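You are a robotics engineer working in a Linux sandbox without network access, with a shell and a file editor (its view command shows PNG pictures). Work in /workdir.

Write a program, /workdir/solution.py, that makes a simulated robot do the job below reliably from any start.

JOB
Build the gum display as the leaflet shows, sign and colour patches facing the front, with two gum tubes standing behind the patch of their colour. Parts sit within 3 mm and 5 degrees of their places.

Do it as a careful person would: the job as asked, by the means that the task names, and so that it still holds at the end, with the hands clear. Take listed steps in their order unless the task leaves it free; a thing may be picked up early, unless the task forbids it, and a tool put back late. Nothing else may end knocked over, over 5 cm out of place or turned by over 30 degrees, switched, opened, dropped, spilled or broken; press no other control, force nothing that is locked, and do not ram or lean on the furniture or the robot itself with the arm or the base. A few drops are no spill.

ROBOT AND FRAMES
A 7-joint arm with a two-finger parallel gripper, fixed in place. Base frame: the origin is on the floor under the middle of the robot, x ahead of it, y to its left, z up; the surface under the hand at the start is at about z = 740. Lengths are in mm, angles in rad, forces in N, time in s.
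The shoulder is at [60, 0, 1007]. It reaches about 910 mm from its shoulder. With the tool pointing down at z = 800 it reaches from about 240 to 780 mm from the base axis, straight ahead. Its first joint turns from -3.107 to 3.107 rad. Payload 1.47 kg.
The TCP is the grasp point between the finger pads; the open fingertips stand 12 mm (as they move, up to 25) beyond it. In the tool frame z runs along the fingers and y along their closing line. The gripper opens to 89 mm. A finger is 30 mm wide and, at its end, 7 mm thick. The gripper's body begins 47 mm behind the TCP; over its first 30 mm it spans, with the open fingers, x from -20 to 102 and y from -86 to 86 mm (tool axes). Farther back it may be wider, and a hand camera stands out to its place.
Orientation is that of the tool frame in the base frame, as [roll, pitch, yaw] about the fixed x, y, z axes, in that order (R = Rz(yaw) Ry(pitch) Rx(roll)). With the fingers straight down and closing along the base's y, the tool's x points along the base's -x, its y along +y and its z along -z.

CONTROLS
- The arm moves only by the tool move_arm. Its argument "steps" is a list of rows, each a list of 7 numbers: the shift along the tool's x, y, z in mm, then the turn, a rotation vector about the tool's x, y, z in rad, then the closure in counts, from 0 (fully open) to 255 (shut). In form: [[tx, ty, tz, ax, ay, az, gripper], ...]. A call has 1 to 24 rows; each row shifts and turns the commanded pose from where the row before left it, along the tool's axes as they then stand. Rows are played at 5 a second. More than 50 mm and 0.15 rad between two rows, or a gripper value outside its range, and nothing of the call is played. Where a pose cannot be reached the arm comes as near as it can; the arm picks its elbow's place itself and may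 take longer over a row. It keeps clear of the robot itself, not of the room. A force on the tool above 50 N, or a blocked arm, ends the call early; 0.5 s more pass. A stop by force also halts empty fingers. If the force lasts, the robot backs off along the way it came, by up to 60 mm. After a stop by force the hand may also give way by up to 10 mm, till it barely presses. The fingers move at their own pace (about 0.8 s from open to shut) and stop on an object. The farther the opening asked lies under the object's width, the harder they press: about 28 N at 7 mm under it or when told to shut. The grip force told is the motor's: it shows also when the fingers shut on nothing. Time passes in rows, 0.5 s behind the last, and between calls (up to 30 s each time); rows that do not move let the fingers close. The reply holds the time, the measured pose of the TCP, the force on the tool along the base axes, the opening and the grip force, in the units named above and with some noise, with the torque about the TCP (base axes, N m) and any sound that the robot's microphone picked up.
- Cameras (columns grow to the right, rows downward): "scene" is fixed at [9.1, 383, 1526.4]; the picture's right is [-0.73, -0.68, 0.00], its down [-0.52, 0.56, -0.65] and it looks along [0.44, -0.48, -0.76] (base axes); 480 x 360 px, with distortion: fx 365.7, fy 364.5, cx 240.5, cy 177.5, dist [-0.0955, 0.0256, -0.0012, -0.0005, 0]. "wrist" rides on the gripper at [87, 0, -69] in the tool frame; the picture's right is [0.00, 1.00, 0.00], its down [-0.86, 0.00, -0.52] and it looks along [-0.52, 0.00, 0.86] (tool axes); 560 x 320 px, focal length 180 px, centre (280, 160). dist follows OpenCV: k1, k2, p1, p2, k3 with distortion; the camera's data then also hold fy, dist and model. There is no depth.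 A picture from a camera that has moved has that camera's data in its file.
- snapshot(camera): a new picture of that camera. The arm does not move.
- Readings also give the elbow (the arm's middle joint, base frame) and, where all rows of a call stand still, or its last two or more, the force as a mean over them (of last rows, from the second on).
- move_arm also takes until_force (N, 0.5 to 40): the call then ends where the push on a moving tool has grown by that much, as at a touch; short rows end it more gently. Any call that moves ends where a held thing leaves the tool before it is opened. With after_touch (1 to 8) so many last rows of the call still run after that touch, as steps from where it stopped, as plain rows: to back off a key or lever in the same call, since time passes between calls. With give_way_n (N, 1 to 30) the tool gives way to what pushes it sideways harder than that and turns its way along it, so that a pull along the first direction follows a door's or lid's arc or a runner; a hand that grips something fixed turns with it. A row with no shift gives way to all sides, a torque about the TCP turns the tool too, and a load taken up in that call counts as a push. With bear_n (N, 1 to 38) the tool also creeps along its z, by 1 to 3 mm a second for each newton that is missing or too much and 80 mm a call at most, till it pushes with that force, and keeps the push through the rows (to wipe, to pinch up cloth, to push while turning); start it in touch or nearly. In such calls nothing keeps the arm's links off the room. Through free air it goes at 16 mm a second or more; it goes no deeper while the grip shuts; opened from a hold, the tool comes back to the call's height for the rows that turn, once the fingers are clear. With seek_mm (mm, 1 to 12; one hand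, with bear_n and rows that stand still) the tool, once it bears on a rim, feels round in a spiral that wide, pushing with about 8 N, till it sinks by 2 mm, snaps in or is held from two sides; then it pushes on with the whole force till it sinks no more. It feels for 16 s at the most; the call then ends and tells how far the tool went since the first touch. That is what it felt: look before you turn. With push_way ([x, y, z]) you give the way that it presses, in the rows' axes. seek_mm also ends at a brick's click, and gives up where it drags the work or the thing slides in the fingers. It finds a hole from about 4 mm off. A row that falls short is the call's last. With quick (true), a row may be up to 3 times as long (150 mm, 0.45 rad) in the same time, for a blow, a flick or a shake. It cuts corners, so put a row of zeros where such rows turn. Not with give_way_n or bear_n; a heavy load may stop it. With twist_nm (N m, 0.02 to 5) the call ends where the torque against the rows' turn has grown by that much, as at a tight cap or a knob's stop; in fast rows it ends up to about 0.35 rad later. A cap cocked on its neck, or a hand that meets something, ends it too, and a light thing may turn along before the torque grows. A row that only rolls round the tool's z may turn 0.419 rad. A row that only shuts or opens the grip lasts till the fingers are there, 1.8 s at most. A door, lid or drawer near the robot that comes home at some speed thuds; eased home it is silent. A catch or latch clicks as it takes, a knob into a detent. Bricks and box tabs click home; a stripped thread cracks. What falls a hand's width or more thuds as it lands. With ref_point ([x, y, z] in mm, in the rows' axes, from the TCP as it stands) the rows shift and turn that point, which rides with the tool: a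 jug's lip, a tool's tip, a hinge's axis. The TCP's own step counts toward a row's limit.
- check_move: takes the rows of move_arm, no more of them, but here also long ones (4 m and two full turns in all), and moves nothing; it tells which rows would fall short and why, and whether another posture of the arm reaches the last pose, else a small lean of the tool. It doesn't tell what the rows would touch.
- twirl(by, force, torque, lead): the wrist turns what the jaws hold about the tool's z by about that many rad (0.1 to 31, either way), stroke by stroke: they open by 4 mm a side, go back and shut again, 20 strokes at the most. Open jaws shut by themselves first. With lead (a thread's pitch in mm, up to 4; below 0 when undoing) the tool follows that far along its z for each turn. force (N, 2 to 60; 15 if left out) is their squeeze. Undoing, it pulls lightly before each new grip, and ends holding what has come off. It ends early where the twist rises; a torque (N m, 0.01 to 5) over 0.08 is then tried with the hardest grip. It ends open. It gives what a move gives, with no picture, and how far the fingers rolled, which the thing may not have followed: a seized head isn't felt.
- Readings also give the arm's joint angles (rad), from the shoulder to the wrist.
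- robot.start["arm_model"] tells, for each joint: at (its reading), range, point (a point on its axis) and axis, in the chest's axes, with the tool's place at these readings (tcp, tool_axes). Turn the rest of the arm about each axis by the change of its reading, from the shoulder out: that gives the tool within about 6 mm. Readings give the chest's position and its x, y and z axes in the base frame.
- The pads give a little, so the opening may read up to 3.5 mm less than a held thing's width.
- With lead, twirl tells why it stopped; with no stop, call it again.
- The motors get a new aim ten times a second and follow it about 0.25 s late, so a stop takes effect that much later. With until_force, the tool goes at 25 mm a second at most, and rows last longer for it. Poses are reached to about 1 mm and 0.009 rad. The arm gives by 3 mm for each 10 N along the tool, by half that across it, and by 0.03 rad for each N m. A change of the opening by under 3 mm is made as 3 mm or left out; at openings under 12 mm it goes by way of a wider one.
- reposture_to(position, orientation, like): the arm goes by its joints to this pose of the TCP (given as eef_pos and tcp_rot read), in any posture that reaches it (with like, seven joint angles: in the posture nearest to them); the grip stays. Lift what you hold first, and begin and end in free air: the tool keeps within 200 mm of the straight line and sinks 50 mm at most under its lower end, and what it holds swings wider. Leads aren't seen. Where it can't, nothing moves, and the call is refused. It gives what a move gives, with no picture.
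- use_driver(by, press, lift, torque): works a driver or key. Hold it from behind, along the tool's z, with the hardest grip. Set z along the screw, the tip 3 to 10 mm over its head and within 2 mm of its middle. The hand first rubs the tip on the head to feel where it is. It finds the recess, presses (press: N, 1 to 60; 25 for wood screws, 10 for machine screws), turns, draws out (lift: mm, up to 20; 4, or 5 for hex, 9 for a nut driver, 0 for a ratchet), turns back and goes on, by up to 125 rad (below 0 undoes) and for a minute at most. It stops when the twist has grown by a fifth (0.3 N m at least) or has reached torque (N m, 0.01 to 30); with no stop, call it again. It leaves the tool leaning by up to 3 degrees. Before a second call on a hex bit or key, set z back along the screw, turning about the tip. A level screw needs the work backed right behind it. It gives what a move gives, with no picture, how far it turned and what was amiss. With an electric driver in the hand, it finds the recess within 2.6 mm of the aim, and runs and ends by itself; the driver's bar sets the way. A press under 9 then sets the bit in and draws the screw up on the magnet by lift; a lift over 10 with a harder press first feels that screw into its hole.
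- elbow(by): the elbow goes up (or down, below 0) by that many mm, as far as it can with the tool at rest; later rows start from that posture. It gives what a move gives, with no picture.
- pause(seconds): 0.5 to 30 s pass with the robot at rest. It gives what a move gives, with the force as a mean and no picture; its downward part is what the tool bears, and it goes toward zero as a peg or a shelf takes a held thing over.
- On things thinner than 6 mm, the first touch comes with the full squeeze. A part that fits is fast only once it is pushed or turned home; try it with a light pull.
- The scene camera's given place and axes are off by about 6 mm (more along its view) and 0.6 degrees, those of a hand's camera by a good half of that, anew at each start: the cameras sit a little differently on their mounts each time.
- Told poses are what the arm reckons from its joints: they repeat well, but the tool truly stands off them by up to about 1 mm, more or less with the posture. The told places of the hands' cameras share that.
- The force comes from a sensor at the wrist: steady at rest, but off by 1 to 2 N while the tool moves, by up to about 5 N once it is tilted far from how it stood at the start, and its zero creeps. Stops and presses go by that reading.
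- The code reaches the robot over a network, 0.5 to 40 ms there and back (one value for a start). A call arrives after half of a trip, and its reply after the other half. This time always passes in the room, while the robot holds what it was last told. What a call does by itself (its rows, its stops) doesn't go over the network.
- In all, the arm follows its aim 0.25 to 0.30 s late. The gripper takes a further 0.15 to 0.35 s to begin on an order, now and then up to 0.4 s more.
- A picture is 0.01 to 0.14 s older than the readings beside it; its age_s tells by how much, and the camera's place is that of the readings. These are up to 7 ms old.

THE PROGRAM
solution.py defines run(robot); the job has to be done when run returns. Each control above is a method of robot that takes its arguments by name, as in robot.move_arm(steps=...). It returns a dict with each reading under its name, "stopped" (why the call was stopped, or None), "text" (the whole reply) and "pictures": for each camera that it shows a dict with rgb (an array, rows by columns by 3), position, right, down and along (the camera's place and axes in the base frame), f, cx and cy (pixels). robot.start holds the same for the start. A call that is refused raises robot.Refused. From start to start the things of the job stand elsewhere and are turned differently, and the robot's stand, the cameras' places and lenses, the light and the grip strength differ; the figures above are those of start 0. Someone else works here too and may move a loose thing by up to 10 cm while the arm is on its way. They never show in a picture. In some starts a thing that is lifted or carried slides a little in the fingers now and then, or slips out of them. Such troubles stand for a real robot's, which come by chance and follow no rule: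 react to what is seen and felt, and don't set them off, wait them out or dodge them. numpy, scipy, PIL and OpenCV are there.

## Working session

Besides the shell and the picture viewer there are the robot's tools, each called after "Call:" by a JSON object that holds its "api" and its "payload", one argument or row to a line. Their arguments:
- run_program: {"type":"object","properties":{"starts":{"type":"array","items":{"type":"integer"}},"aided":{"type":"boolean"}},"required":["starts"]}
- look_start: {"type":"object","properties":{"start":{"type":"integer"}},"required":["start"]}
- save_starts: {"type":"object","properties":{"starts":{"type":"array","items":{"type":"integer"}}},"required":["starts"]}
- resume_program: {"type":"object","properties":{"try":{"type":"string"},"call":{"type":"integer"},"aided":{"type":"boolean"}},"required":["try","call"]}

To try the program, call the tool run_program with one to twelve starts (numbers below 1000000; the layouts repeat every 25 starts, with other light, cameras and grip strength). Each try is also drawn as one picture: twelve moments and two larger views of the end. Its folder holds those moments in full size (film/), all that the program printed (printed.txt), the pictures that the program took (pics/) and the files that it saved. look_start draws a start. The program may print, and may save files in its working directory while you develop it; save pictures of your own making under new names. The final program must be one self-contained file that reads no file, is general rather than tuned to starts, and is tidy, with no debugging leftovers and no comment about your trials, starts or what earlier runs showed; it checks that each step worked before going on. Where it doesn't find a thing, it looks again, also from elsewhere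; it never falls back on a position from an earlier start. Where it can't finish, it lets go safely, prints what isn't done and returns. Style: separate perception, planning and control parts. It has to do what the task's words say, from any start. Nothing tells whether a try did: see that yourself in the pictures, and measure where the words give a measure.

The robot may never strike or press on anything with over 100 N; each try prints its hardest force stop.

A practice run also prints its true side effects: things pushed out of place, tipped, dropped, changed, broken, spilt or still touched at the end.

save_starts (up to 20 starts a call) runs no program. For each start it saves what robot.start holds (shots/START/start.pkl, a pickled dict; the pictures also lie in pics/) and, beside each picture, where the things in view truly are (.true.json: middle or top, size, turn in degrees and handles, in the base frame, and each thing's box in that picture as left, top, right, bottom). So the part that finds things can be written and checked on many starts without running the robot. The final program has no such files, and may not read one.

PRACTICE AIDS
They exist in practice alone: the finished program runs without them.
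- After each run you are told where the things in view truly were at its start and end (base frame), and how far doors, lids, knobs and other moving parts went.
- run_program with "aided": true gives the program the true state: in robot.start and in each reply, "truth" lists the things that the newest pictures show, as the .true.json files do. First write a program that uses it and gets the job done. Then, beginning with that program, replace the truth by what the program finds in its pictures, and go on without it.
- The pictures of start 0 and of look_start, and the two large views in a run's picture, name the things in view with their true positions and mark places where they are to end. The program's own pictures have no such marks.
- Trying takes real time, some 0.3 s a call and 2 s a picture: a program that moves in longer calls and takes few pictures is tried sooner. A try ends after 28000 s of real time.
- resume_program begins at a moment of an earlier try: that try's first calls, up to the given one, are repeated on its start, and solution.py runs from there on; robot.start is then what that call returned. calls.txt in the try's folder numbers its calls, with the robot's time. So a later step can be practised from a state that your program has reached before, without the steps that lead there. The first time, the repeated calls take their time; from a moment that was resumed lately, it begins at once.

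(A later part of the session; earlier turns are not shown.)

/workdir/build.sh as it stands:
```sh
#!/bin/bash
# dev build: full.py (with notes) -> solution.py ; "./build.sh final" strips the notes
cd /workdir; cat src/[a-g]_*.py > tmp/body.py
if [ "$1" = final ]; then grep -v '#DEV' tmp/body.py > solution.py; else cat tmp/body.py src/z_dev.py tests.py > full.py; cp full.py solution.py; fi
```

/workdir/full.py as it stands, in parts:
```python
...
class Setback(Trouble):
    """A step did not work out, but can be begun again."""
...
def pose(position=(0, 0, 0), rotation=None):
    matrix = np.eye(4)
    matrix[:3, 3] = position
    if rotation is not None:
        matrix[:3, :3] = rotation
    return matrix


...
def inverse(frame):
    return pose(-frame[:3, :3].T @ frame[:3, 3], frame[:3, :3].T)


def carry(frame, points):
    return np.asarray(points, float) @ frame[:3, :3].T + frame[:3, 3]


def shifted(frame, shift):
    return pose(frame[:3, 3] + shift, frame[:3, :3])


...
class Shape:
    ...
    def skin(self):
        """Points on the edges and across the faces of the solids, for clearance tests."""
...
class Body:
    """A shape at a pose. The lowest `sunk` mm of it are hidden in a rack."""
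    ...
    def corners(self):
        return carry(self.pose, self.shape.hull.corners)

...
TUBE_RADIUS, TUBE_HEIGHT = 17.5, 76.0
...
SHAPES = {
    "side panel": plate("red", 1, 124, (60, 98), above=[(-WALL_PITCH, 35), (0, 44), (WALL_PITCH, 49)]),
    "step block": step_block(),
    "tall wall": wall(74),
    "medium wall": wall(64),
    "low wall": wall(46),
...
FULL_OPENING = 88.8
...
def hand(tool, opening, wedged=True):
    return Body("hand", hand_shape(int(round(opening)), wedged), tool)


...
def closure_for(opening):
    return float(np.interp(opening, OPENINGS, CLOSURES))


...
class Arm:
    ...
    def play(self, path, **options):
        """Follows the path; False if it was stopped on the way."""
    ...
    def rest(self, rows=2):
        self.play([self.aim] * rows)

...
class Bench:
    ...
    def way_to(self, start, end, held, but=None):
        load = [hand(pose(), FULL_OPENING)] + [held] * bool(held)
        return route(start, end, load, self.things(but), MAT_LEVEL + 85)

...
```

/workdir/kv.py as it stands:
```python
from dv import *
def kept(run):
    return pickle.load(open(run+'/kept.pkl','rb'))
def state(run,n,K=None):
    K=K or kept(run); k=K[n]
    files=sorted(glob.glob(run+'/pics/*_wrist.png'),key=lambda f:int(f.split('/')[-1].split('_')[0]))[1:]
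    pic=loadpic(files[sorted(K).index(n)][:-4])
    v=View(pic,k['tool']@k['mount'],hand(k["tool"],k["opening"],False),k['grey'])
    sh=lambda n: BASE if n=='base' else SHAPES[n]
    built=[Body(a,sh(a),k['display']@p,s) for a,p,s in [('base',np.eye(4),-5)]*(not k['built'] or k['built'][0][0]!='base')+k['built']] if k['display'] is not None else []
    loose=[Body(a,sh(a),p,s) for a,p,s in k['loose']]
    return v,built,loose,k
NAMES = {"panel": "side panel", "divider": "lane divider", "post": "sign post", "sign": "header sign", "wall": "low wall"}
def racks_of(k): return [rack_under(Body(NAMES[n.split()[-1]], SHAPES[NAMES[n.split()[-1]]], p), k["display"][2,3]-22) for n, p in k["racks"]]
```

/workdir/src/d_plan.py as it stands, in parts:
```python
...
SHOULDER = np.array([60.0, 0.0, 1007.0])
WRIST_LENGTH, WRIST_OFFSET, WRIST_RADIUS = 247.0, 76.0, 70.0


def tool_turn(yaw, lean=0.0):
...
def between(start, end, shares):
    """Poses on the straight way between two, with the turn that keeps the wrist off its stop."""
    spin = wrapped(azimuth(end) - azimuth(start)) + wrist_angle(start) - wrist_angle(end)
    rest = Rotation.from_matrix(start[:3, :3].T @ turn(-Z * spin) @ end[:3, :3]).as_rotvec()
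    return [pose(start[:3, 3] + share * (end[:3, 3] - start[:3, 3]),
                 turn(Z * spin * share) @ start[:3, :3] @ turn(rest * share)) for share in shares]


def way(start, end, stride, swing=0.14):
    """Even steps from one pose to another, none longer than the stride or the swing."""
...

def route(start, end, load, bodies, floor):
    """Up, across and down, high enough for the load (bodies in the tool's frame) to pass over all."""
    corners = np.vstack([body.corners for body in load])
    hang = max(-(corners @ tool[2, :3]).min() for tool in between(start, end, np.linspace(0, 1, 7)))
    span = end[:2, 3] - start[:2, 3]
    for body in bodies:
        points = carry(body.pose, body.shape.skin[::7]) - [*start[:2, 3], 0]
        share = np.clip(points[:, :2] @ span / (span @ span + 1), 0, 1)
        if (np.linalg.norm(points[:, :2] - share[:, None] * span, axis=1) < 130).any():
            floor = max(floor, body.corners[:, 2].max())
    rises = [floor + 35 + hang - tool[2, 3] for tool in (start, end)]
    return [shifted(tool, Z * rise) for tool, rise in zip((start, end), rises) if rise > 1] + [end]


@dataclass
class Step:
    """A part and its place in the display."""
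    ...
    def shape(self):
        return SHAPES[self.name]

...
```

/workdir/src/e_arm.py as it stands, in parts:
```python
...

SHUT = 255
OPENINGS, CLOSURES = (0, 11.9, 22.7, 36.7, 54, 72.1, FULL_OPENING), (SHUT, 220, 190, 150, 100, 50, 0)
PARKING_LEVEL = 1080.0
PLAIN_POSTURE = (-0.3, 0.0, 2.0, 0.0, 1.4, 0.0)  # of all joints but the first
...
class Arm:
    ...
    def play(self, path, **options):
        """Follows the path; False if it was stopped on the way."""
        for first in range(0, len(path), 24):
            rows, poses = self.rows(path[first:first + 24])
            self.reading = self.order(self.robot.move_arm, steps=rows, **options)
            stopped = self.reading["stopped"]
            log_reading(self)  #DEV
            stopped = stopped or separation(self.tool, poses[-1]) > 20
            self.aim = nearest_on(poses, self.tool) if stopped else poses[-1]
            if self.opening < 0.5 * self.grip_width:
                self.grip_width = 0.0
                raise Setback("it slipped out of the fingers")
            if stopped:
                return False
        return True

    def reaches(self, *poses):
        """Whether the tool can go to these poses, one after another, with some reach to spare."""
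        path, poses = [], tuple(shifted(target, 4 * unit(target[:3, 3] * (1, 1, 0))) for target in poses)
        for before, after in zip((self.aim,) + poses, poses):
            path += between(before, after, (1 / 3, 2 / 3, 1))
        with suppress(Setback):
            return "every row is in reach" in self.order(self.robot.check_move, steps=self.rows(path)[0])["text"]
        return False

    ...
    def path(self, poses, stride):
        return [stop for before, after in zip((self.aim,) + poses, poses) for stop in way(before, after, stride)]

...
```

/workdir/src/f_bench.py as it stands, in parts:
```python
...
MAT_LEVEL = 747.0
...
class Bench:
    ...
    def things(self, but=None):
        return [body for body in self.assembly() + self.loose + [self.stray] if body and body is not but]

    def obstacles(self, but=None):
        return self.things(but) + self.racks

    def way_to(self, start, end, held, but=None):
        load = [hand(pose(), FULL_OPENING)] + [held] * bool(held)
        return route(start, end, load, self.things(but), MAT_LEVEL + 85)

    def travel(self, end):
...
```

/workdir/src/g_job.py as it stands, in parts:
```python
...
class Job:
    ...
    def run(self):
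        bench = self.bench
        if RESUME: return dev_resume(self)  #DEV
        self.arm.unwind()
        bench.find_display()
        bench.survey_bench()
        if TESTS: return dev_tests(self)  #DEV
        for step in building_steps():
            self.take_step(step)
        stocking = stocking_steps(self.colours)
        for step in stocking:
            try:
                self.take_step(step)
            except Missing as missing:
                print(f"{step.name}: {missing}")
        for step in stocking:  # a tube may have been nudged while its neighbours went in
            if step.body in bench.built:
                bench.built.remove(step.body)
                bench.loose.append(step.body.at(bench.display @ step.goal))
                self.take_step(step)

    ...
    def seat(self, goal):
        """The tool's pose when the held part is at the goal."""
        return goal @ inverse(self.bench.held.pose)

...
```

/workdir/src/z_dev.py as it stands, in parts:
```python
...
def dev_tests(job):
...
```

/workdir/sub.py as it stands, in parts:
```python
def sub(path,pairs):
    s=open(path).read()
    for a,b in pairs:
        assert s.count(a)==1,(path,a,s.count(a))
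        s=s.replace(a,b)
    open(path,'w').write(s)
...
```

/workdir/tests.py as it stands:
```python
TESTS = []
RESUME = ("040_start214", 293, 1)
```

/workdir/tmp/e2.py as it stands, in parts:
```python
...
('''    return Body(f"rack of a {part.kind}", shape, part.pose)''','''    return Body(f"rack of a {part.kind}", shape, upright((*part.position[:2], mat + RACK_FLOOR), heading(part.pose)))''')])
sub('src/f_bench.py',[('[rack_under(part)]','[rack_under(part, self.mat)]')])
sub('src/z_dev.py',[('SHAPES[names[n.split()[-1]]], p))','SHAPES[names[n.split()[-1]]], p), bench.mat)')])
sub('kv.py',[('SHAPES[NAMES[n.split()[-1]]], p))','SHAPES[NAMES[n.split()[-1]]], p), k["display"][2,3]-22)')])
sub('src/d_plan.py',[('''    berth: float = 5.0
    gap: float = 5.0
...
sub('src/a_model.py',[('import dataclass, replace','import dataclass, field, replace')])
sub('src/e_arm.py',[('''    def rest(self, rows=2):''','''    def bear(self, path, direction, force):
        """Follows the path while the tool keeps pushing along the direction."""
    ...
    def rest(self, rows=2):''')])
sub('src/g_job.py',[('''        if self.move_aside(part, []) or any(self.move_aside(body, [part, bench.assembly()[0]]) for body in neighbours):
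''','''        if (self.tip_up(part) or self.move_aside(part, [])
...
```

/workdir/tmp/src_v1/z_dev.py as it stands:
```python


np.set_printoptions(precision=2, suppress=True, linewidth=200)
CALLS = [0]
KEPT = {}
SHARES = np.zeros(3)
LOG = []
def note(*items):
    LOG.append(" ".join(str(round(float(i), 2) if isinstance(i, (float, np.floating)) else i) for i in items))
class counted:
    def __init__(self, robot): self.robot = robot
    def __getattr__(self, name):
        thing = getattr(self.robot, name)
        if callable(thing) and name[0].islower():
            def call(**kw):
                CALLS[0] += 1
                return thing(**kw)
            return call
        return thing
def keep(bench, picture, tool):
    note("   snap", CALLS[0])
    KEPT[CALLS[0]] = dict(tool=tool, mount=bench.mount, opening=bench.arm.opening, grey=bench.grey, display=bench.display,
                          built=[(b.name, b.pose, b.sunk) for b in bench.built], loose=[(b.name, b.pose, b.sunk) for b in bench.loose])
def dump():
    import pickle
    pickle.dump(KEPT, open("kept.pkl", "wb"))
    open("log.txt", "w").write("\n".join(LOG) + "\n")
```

```bash
cd /workdir && export OMP_NUM_THREADS=1 OPENBLAS_NUM_THREADS=1 && python - <<'EOF'
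from sub import *
between('src/d_plan.py','def route(','@dataclass\nclass Step','''def summits(heights, first, last):
    """The places between two over which a taut line has to be led to pass over all the heights."""
    excess = heights[first:last + 1] - np.linspace(heights[first], heights[last], last - first + 1)
    peak = first + excess.argmax()
    return [*summits(heights, first, peak), peak, *summits(heights, peak, last)] if excess.max() > 4 else []


def route(start, end, load, bodies, floor, berth):
    """Up, across and down, no higher than the load (bodies in the tool's frame) needs to pass over all.

    It passes over the floor, and over every body that comes within the berth of it."""
    tools = [start] + way(start, end, 15.0)
    cloud = np.vstack([carry(body.pose, body.shape.skin[::5]) for body in load] + [body.corners for body in load])
    points = np.array([carry(tool, cloud) for tool in tools])
    ground = np.full(points.shape[:2], floor)
    for body in bodies:
        sides = ConvexHull(body.corners[:, :2]).equations
        near = (points[..., :2] @ sides[:, :2].T + sides[:, 2]).max(axis=-1) < berth
        ground[near] = np.maximum(ground[near], body.corners[:, 2].max())
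    rises = np.maximum((ground + HEADROOM - points[..., 2]).max(axis=1), 0)
    stops = [0] * int(rises[0] > 1) + summits(rises, 0, len(tools) - 1) + [-1] * int(rises[-1] > 1)
    return [shifted(tools[stop], Z * rises[stop]) for stop in stops] + [end]


''')
sub('src/d_plan.py',[("""WRIST_LENGTH, WRIST_OFFSET, WRIST_RADIUS = 247.0, 76.0, 70.0
""","""WRIST_LENGTH, WRIST_OFFSET, WRIST_RADIUS = 247.0, 76.0, 70.0
HEADROOM = 32.0  # under what is carried, which may slide down in the fingers
""")])
sub('src/f_bench.py',[("""        load = [hand(pose(), FULL_OPENING)] + [held] * bool(held)
        return route(start, end, load, self.things(but), MAT_LEVEL + 85)
""","""        \"\"\"The empty hand keeps well away from all. A part is carried low, so that it has not far to fall.\"\"\"
        if not held:
            return route(start, end, [hand(pose(), FULL_OPENING)], self.things(but), MAT_LEVEL + 88, 80)
        load = [hand(pose(), min(np.ptp(held.corners[:, 1]), FULL_OPENING)), held]
        floor = self.mat + (0 if held.kind == "tube" else TUBE_HEIGHT)  # the tubes are only watched when it is their turn
        return route(start, end, load, self.obstacles(but), floor, 20)
""")])
sub('src/e_arm.py',[("""            path += between(before, after, (1 / 3, 2 / 3, 1))
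""","""            path += between(before, after, np.linspace(0, 1, 1 + min(3, MOST_ROWS // len(poses)))[1:])
"""),
("""        for first in range(0, len(path), 24):
            rows, poses = self.rows(path[first:first + 24])
""","""        for first in range(0, len(path), MOST_ROWS):
            rows, poses = self.rows(path[first:first + MOST_ROWS])
"""),
("""SHUT = 255
""","""SHUT = 255
MOST_ROWS = 24
""")])
EOF
printf 'TESTS = []\nRESUME = ("040_start214", 293, 1)\n' > tests.py && ./build.sh; cp -r src tmp/src_042b
cat > t_lr2.py <<'EOF'
from kv import *
import sys
r=sys.argv[1]; K=kept(r); allns=sorted(K)
for p,n in zip(allns,allns[1:]):
    if K[p]['held'] or not K[n]['held']: continue
    v,built,loose,k=state(r,n,K); D=k['display']; mat=D[2,3]-22
    held=Body(k['held'][0],SHAPES[k['held'][0]],k['held'][1]); start=shifted(K[p]['tool'],26*Z); end=shifted(k['tool'],22*Z); t=time.time()
    load = [hand(pose(), min(np.ptp(held.corners[:, 1]), FULL_OPENING)), held]
    R=route(start,end,load,built+loose+racks_of(k),mat+(0 if held.kind=='tube' else 76),20); t1=time.time()-t; t=time.time()
    R0=route(end,start,[hand(pose(),88.8)],built+loose,747+88,80)
    print(held.name,round(t1,2),round(time.time()-t,2),[tuple(map(int,carry(inverse(D)@tl@held.pose,np.zeros(3))+22*Z)) for tl in [start]+R],len(R0))
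EOF
python t_lr2.py runs/040_start201
```

```text
side panel 0.09 0.06 [(-13, -189, 30), (-13, -190, 107), (0, -95, 107), (0, -95, 51)] 3
side panel 0.09 0.04 [(-13, -304, 30), (-13, -304, 108), (-6, -112, 138), (-5, -82, 138), (0, 94, 108), (0, 94, 51)] 4
step block 0.09 0.03 [(-32, 229, 25), (-32, 229, 108), (-25, 202, 138), (0, 94, 170), (23, 0, 138), (23, 0, 77)] 4
tall wall 0.14 0.03 [(-175, 203, 29), (-175, 203, 108), (-83, 119, 138), (48, 0, 138), (48, 0, 132)] 3
medium wall 0.08 0.03 [(-139, 202, 30), (-139, 202, 108), (-77, 112, 138), (0, 0, 138), (0, 0, 118)] 4
low wall 0.07 0.03 [(-213, 204, 29), (-213, 204, 108), (-83, 42, 137), (-48, 0, 138), (-48, 0, 104)] 4
lane divider 0.05 0.02 [(-12, -151, 29), (-12, -151, 108), (-10, -111, 138), (0, 47, 128), (0, 47, 125)] 2
lane divider 0.05 0.03 [(-14, -228, 29), (-14, -228, 108), (-6, -107, 138), (0, 0, 127), (0, 0, 126)] 2
lane divider 0.04 0.02 [(-11, -265, 29), (-11, -265, 108), (-3, -115, 138), (-1, -74, 138), (0, -47, 127), (0, -47, 125)] 3
sign post 0.1 0.03 [(45, 190, 29), (45, 190, 108), (54, 116, 138), (76, -74, 138), (76, -74, 51)] 2
sign post 0.04 0.02 [(45, 269, 30), (45, 269, 108), (69, 117, 138), (76, 75, 137), (76, 75, 51)] 1
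header sign 0.12 0.03 [(-98, 203, 29), (-98, 203, 108), (-82, 184, 138), (51, 29, 175), (76, 0, 175), (76, 0, 172)] 3
teal gum tube 0.1 0.03 [(-136, -151, 26), (-136, -151, 51), (-119, -129, 107), (-94, -95, 137), (24, 71, 138), (24, 71, 131)] 4
orange gum tube 0.05 0.03 [(-205, -83, 25), (-205, -83, 33), (-180, -72, 107), (24, 24, 157), (24, 24, 131)] 4
purple gum tube 0.05 0.03 [(-140, -229, 26), (-140, -229, 48), (-60, -132, 137), (24, -23, 158), (24, -23, 132)] 4
white gum tube 0.04 0.02 [(-136, -83, 25), (-136, -83, 32), (-98, -80, 137), (24, -70, 158), (24, -70, 132)] 4
teal gum tube 0.11 0.03 [(-205, -219, 26), (-205, -219, 39), (-190, -195, 108), (-23, 70, 158), (-23, 70, 132)] 2
orange gum tube 0.06 0.03 [(-139, -287, 26), (-139, -287, 41), (-77, -125, 137), (-24, 23, 158), (-24, 23, 131)] 4
purple gum tube 0.05 0.03 [(-207, -286, 26), (-207, -286, 32), (-88, -119, 137), (-23, -23, 158), (-23, -23, 131)] 3
white gum tube 0.04 0.02 [(-205, -150, 26), (-205, -150, 32), (-95, -102, 138), (-24, -71, 158), (-24, -71, 131)] 3
```

Call:
{"api": "resume_program", "payload": {
  "try": "040_start214",
  "call": 293,
  "aided": true
}}

```text
start 214: the program ran to its end; ended at 678 s after 131 calls; force stops 0; side effects: none; picture: runs/043_start214/film.png
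truly, at the start (base frame, mm): side panel middle [578.0, 245.0, 802.0], turned -45.0 degrees; side panel middle [658.0, 165.0, 802.0], turned -45.0 degrees; step block middle [267.0, 528.0, 763.0], turned -45.0 degrees; low wall middle [158.0, 380.0, 776.0], turned -45.0 degrees; medium wall middle [211.0, 433.0, 785.0], turned -45.0 degrees; tall wall middle [184.0, 407.0, 790.0], turned -45.0 degrees; lane divider middle [551.0, 272.0, 777.0], turned -45.0 degrees; lane divider middle [605.0, 219.0, 777.0], turned -45.0 degrees; lane divider middle [631.0, 192.0, 777.0], turned -45.0 degrees; sign post middle [293.0, 612.0, 820.0], turned -45.0 degrees; sign post middle [350.0, 555.0, 820.0], turned -45.0 degrees; header sign middle [238.0, 460.0, 789.0], turned -45.0 degrees; teal gum tube middle [464.0, 184.0, 787.0], turned -10.0 degrees; teal gum tube middle [464.0, 88.0, 787.0], turned -61.0 degrees; orange gum tube middle [560.0, 88.0, 787.0], turned 24.0 degrees; orange gum tube middle [356.0, 198.0, 787.0], turned -28.0 degrees
truly, at the end (base frame, mm): side panel middle [520.0, 322.0, 806.0], turned -45.0 degrees; side panel middle [385.0, 456.0, 806.0], turned -45.0 degrees; step block middle [469.0, 406.0, 785.0], turned -45.0 degrees; low wall middle [418.0, 355.0, 794.0], turned -45.0 degrees; medium wall middle [452.0, 389.0, 803.0], turned -45.0 degrees; tall wall middle [486.0, 423.0, 808.0], turned -45.0 degrees; lane divider middle [419.0, 423.0, 825.0], turned -45.0 degrees; lane divider middle [452.0, 389.0, 825.0], turned -45.0 degrees; lane divider middle [631.0, 192.0, 777.0], turned -45.0 degrees; sign post middle [293.0, 612.0, 820.0], turned -45.0 degrees; sign post middle [350.0, 555.0, 820.0], turned -45.0 degrees; header sign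 middle [238.0, 460.0, 789.0], turned -45.0 degrees; teal gum tube middle [464.0, 184.0, 787.0], turned -10.0 degrees; teal gum tube middle [464.0, 88.0, 787.0], turned -61.0 degrees; orange gum tube middle [560.0, 88.0, 787.0], turned 24.0 degrees; orange gum tube middle [356.0, 198.0, 787.0], turned -28.0 degrees
lane divider: things had to be moved before it could be taken the right way
lane divider: things had to be moved before it could be taken the right way
lane divider: it slipped out of the fingers
Not in place: lane divider, sign post, sign post, header sign, teal gum tube, orange gum tube, purple gum tube, white gum tube, teal gum tube, orange gum tube, purple gum tube, white gum tube.
```

```bash
cd /workdir && cut -c1-200 $(ls -d runs/*_start214 | tail -1)/log.txt | grep -v "^   snap\|unwound\|^    guess\|^    fallen\|   see .* tube" | head -120;  printf 'TESTS = []\nRESUME = ("040_start200", 301, 1)\n' > tests.py && ./build.sh
```

```text
===== lane divider [ 0.  0. 30.] call 293
grasp 298 [  0.   -21.98  19.5 ] width 39.0 from [-0. -0. -1.] to [ 0.  0. -1.] [-0.7  -0.71  0.  ] 
   see lane divider [ 0.56  0.06  0.04 -0.25 -0.51 -3.05] 0.96 80 82 [0.96 0.95 0.96]
   at grasp [-0.28  0.04 -0.03 -3.84  0.51  3.05]
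   closed 38.8 26.8 [-0.2, 0.3, 0.3]
   held [ 0.09 -0.1   0.07 -2.23 -0.49  3.77] 0.79 140
   held [-0.04 -0.22  0.06 -1.31 -0.31 -0.14] 0.93 149
   line up 0.71
   stopped: 317 stopped in row 6: touch [351.2 303.8 773.1] [0.1, 0.4, 0.6] 38.8
   gap 0.07 [0.1, 0.4, 0.6] [-0.54  0.22 -0.07  1.93  1.69  4.05]
   opened 49.0 48.9 [ 0.57  0.21  0.23  2.43 -0.09  0.5  -1.48]
SETBACK things had to be moved before it could be taken the right way
    rise -0.02
    tilt 0.03 165 165 0.98 0.74
found lane divider [-111.75   12.06  -19.5   -69.5   -68.95   68.95] [347.26 301.09 751.03]
   stopped: 342 stopped in row 4: touch [322.1 275.4 773. ] [-0.1, 0.3, 0.6] 0.0
   floor 0.21 [-0.1, 0.3, 0.6]
   floor 1.41 [0.1, 0.1, 0.4]
   stopped: 346 stopped in row 5: touch [357.3 309.9 774.1] [-0.8, -0.9, 0.2] 0.0
   wall 0.54 [-0.8, -0.9, 0.2]
   arc 0.25 [-0.06 -1.51] [-6.01  0.8 ] 
   arc 0.5 [-0.8   0.14] [-6.37  2.8 ] 
   arc 0.75 [0.52 2.16] [-2.12  2.5 ] 
   arc 1.0 [2.33 1.81] [-1.27  3.5 ] 
   arc 1.25 [3.71 0.34] [-0.5  4.1] 
   arc 1.5 [ 3.32 -1.61] [-2.68  5.  ] 
SETBACK things had to be moved before it could be taken the right way
move error [ 0.24 -0.03 -2.5   0.    0.    0.  ]
move error [ 0.02 -1.48 -0.1   5.45  6.    1.47]
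    rise -0.16
    tilt 0.6 164 168 0.88 0.77
found lane divider [-73.95  17.56 -21.97  -0.    -0.    89.81] [386.98 348.72 772.55]
grasp 376 [-0.    0.   51.04] width 5.0 from [ 0.24  0.24 -0.94] to [ 0.  0. -1.] [0. 0. 1.] 
   see lane divider [ 0.08  0.03 -0.   -0.06 -0.26  1.78] 0.9 73 76 [0.85 0.96 0.95]
   at grasp [ 0.3  -0.64 -0.28  0.34  0.71  4.63]
   closed 5.2 25.4 [-0.3, 1.6, 0.7]
   held [-0.41 -0.35 -0.    0.58 -0.05  2.84] 0.82 40
SOUND 384 7, -0.01] | elbow: [90.0, 30.0, 1302.1] | joints allow a turn about the tool's z of: [2.967, -2.967] | chest position: [-0.1, 0.3, 1006.9] | chest axes: [[1.0, 0.0, 0.0], [0.0, 1.0, 0.0], [0
   stopped: 384 stopped in row 24: the held thing left the tool [338.8 275.2 835.5] [-0.1, 0.4, 0.5] 0.0
SETBACK it slipped out of the fingers
DROPPED at [338.8 275.2 835.5] from [386.95 348.58 749.41]
    rise -0.38
    tilt 0.27 202 198 0.94 0.91
found lane divider [-162.05   -0.37  -21.96    0.      0.     -0.41] [337.7  273.52 772.56]
grasp 402 [24.    0.   39.42] width 5.0 from [-0.  0. -1.] to [ 0.  0. -1.] [0. 0. 1.] [ 4.82 10.79]
   see lane divider [-0.52  0.17 -0.   -0.07 -0.06 -0.12] 0.86 56 57 [0.75 0.96 0.97]
   at grasp [ 0.07  0.62 -1.12 -2.66 -1.94  0.56]
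   closed 4.8 25.8 [0.0, 0.3, 0.5]
   held [ 0.03 -0.16 -0.    0.67 -0.01  0.98] 0.82 30
   slide 0.0 0.51 0.0
   display [-0.25 -0.59  0.  ] -1.4 0.87 563
   held [ 0.02  0.07  0.    1.    0.04 -0.04] 0.48 33
   stopped: 418 stopped in row 4: touch [469.  405.9 839.5] [-0.2, 0.2, 0.7] 4.8
   gap -0.36 [-0.2, 0.2, 0.7] [ 0.47 -0.36  0.36 -3.26  3.97 -1.46]
   opened 13.0 12.7 [ 0.87  0.5  -0.11  1.75  0.07  0.91 -0.05]
   display [-0.89 -0.09  0.  ] 0.48 0.87 558
   placed [-0.21  0.21  0.03 -0.36 -3.62  0.38] 0.7 42 [0.75 0.69 0.7 ]
```

Call:
{"api": "resume_program", "payload": {
  "try": "040_start200",
  "call": 301,
  "aided": true
}}

```text
start 200: the program ran to its end; ended at 587 s after 68 calls; force stops 0; side effects: none; picture: runs/044_start200/film.png
truly, at the start (base frame, mm): side panel middle [482.0, -235.0, 802.0], turned -90.0 degrees; side panel middle [482.0, -349.0, 802.0], turned -90.0 degrees; step block middle [462.0, 184.0, 763.0], turned -90.0 degrees; low wall middle [280.0, 157.0, 776.0], turned -90.0 degrees; medium wall middle [356.0, 157.0, 785.0], turned -90.0 degrees; tall wall middle [318.0, 157.0, 790.0], turned -90.0 degrees; lane divider middle [482.0, -197.0, 777.0], turned -90.0 degrees; lane divider middle [482.0, -273.0, 777.0], turned -90.0 degrees; lane divider middle [482.0, -311.0, 777.0], turned -90.0 degrees; sign post middle [540.0, 225.0, 820.0], turned -90.0 degrees; sign post middle [540.0, 145.0, 820.0], turned -90.0 degrees; header sign middle [394.0, 157.0, 789.0], turned -90.0 degrees; teal gum tube middle [358.0, -198.0, 787.0], turned -55.0 degrees; teal gum tube middle [290.0, -266.0, 787.0], turned -106.0 degrees; orange gum tube middle [358.0, -334.0, 787.0], turned -21.0 degrees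; orange gum tube middle [298.0, -112.0, 787.0], turned -33.0 degrees
truly, at the end (base frame, mm): side panel middle [495.0, -140.0, 806.0], turned -90.0 degrees; side panel middle [495.0, 50.0, 806.0], turned -90.0 degrees; step block middle [518.0, -45.0, 785.0], turned -90.0 degrees; low wall middle [447.0, -45.0, 794.0], turned -90.0 degrees; medium wall middle [495.0, -45.0, 803.0], turned -90.0 degrees; tall wall middle [543.0, -45.0, 808.0], turned -90.0 degrees; lane divider middle [494.0, 3.0, 825.0], turned -90.0 degrees; lane divider middle [482.0, -273.0, 777.0], turned -90.0 degrees; lane divider middle [482.0, -311.0, 777.0], turned -90.0 degrees; sign post middle [540.0, 225.0, 820.0], turned -90.0 degrees; sign post middle [540.0, 145.0, 820.0], turned -90.0 degrees; header sign middle [394.0, 157.0, 789.0], turned -90.0 degrees; teal gum tube middle [358.0, -198.0, 787.0], turned -55.0 degrees; teal gum tube middle [290.0, -266.0, 787.0], turned -106.0 degrees; orange gum tube middle [358.0, -334.0, 787.0], turned -21.0 degrees; orange gum tube middle [298.0, -112.0, 787.0], turned -33.0 degrees
lane divider: things had to be moved before it could be taken the right way
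Not in place: lane divider, lane divider, sign post, sign post, header sign, teal gum tube, orange gum tube, purple gum tube, white gum tube, teal gum tube, orange gum tube, purple gum tube, white gum tube.
```

```bash
cd /workdir && cut -c1-200 $(ls -d runs/*_start200 | tail -1)/log.txt | grep -v "^   snap\|unwound\|^    guess\|^    fallen\|   see .* tube" | head -120
```

```text
===== lane divider [ 0.  47.5 30. ] call 301
grasp 306 [40.    0.   60.92] width 5.0 from [ 0.01  0.55 -0.83] to [ 0.  0. -1.] [0. 0. 1.] 
move error [ 0.32  1.06 -0.95  1.07 -1.59  0.98]
   see lane divider [-0.32  0.36  0.01 -0.03 -0.29  3.47] 0.83 73 81 [0.78 0.92 0.89]
   at grasp [ 0.18  0.65 -0.23  3.96 -4.3  -1.32]
   closed 5.2 26.8 [0.9, 0.3, 0.2]
   held [ 0.61 -0.12  0.01 -0.23  0.05  1.75] 0.84 34
   held [-0.01  0.13 -0.   -1.21 -0.    3.51] 0.59 34
   stopped: 322 stopped in row 5: touch [376.5 -46.  814.1] [-0.1, -0.2, -0.1] 4.8
   gap 3.54 [-0.1, -0.2, -0.1] [ 0.25  0.57 -3.54  3.08 -5.31  3.83]
   opened 47.77 47.5 [-0.24 -0.2   0.11  2.76  0.04  0.59 -0.17]
SETBACK things had to be moved before it could be taken the right way
move error [ 0.   -1.56  0.2  -3.09  2.19  1.09]
    rise 0.39
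    tilt 0.25 203 203 0.94 0.94
found lane divider [-158.08   -0.05  -22.04    0.     -0.     -0.51] [337.45 -45.59 773.24]
grasp 343 [24.    0.   39.42] width 5.0 from [ 0.  0. -1.] to [ 0.  0. -1.] [0. 0. 1.] [ 4.82 11.17]
   see lane divider [-0.35 -0.07 -0.01  0.22  0.26 -1.67] 0.87 60 60 [0.75 0.98 0.98]
   at grasp [ 0.21 -0.85 -0.24  3.8   2.75  3.28]
   closed 4.8 26.6 [0.1, -0.3, -0.1]
   held [ 0.16 -0.23  0.01 -0.88 -0.03  1.41] 0.91 46
   slide 0.0 0.25 0.0
   display [-0.5  -0.63  0.  ] -0.34 0.86 539
   held [-0.04  0.19 -0.    1.12 -0.06  0.24] 0.63 63
   line up 0.53
   stopped: 363 stopped in row 4: touch [520.    2.1 840.8] [-0.1, 0.0, 0.4] 4.8
   gap -0.03 [-0.1, 0.0, 0.4] [ 0.88  0.01  0.04 -0.64  1.16  0.83]
   opened 13.0 12.8 [ 0.25  0.15 -0.25  2.25  0.06  0.73 -0.04]
   display [ 0.07 -0.05  0.  ] -0.15 0.79 485
   placed [-0.23  0.11  0.03  0.13 -3.1   1.22] 0.87 54 [0.75 0.98 0.98]
```

```bash
cd /workdir && cat >> src/z_dev.py <<'EOF'
FORCED = None
def dev_forced(job):
    arm, bench = job.arm, job.bench
    rng = np.random.default_rng(int(arm.robot.start["pictures"]["wrist"]["rgb"].astype(int).sum()))
    chosen = set(rng.choice(12, FORCED[0], replace=False)) | set(12 + rng.choice(8, FORCED[1], replace=False))
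    original = job.hover
    def hover(goal, height):
        if len(bench.built) in chosen:
            chosen.remove(len(bench.built))
            path = arm.path(tuple(bench.way_to(arm.aim, shifted(job.seat(goal), (height + 22) * Z), bench.held)), 42.0)
            k = int(rng.integers(0, len(path) - 2)); first = max(0, k - 15)
            if first: arm.play(path[:first])
            rows, poses = arm.rows(path[first:k + 3])
            for row in rows[k - first:]: row[6] = closure_for(arm.grip_width + 8)
            arm.reading = arm.robot.move_arm(steps=rows); arm.aim = arm.tool; arm.grip_width = 0.0
            arm.rest(3)
            raise Setback("TEST DROP")
        return original(goal, height)
    job.hover = hover
EOF
python - <<'EOF'
from sub import *
sub('src/g_job.py',[("""        if TESTS: return dev_tests(self)  #DEV
""","""        if TESTS: return dev_tests(self)  #DEV
        if FORCED: dev_forced(self)  #DEV
""")])
EOF
printf 'TESTS = []\nFORCED = (3, 3)\n' > tests.py && ./build.sh; cat rs.py
```

```text
import sys,re,glob
for r in sys.argv[1:]:
    L=open(r+'/log.txt').read().split('\n'); print('##',r, open(r+'/printed.txt').read().strip().replace('\n',' | ')[:500])
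    out=[]
    num=lambda l:[float(x) for x in re.findall(r'-?\d+\.?\d*(?:e-?\d+)?',l)]
    for l in L:
        s=l.strip()
        if s.startswith('====='): out.append('\n '+s[6:s.index('[')].replace(' gum tube','').replace('lane ','').replace('side ','').strip()+'@'+s.split()[-1])
        elif not out: continue
        elif s.startswith('slide') and num(s)[0]>1.4: out.append('SLID%.1f'%num(s)[0])
        elif s.startswith('gap') and abs(num(s)[0])>2: out.append('g%.1f'%num(s)[0])
        elif s.startswith('SEEK'): q=num(s); out.append('SEEK%.1f(%.1f,%.1f)'%(q[0],q[4],q[5]))
        elif s.startswith('PROBE'): q=num(s); out.append('PR%.1f:%.1f'%(q[0],q[1]))
        elif s.startswith('placed'):
            q=num(s)
            if q[6]<.62 or max(abs(q[0]),abs(q[1]))>1: out.append('p(%.1f,%.1f)%.2f'%(q[0],q[1],q[6]))
        elif s.startswith('display') and (num(s)[4]<.7 or max(map(abs,num(s)[:2]))>2): q=num(s); out.append('D(%.1f,%.1f,%.0f)%.2f'%(q[0],q[1],q[3],q[4]))
        elif s.startswith('found'): q=num(s); out.append('F(%.0f,%.0f,%.0f|%.0f,%.0f,%.0f)'%tuple(q[:6]))
        elif s.startswith(('NOTCH','PRESS','SET RIGHT','DROPPED','gone','SOUND','SETBACK')): out.append(re.sub(r'\s+',' ',s)[:60])
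    print(' '.join(out).replace('\n ',' |'))
```

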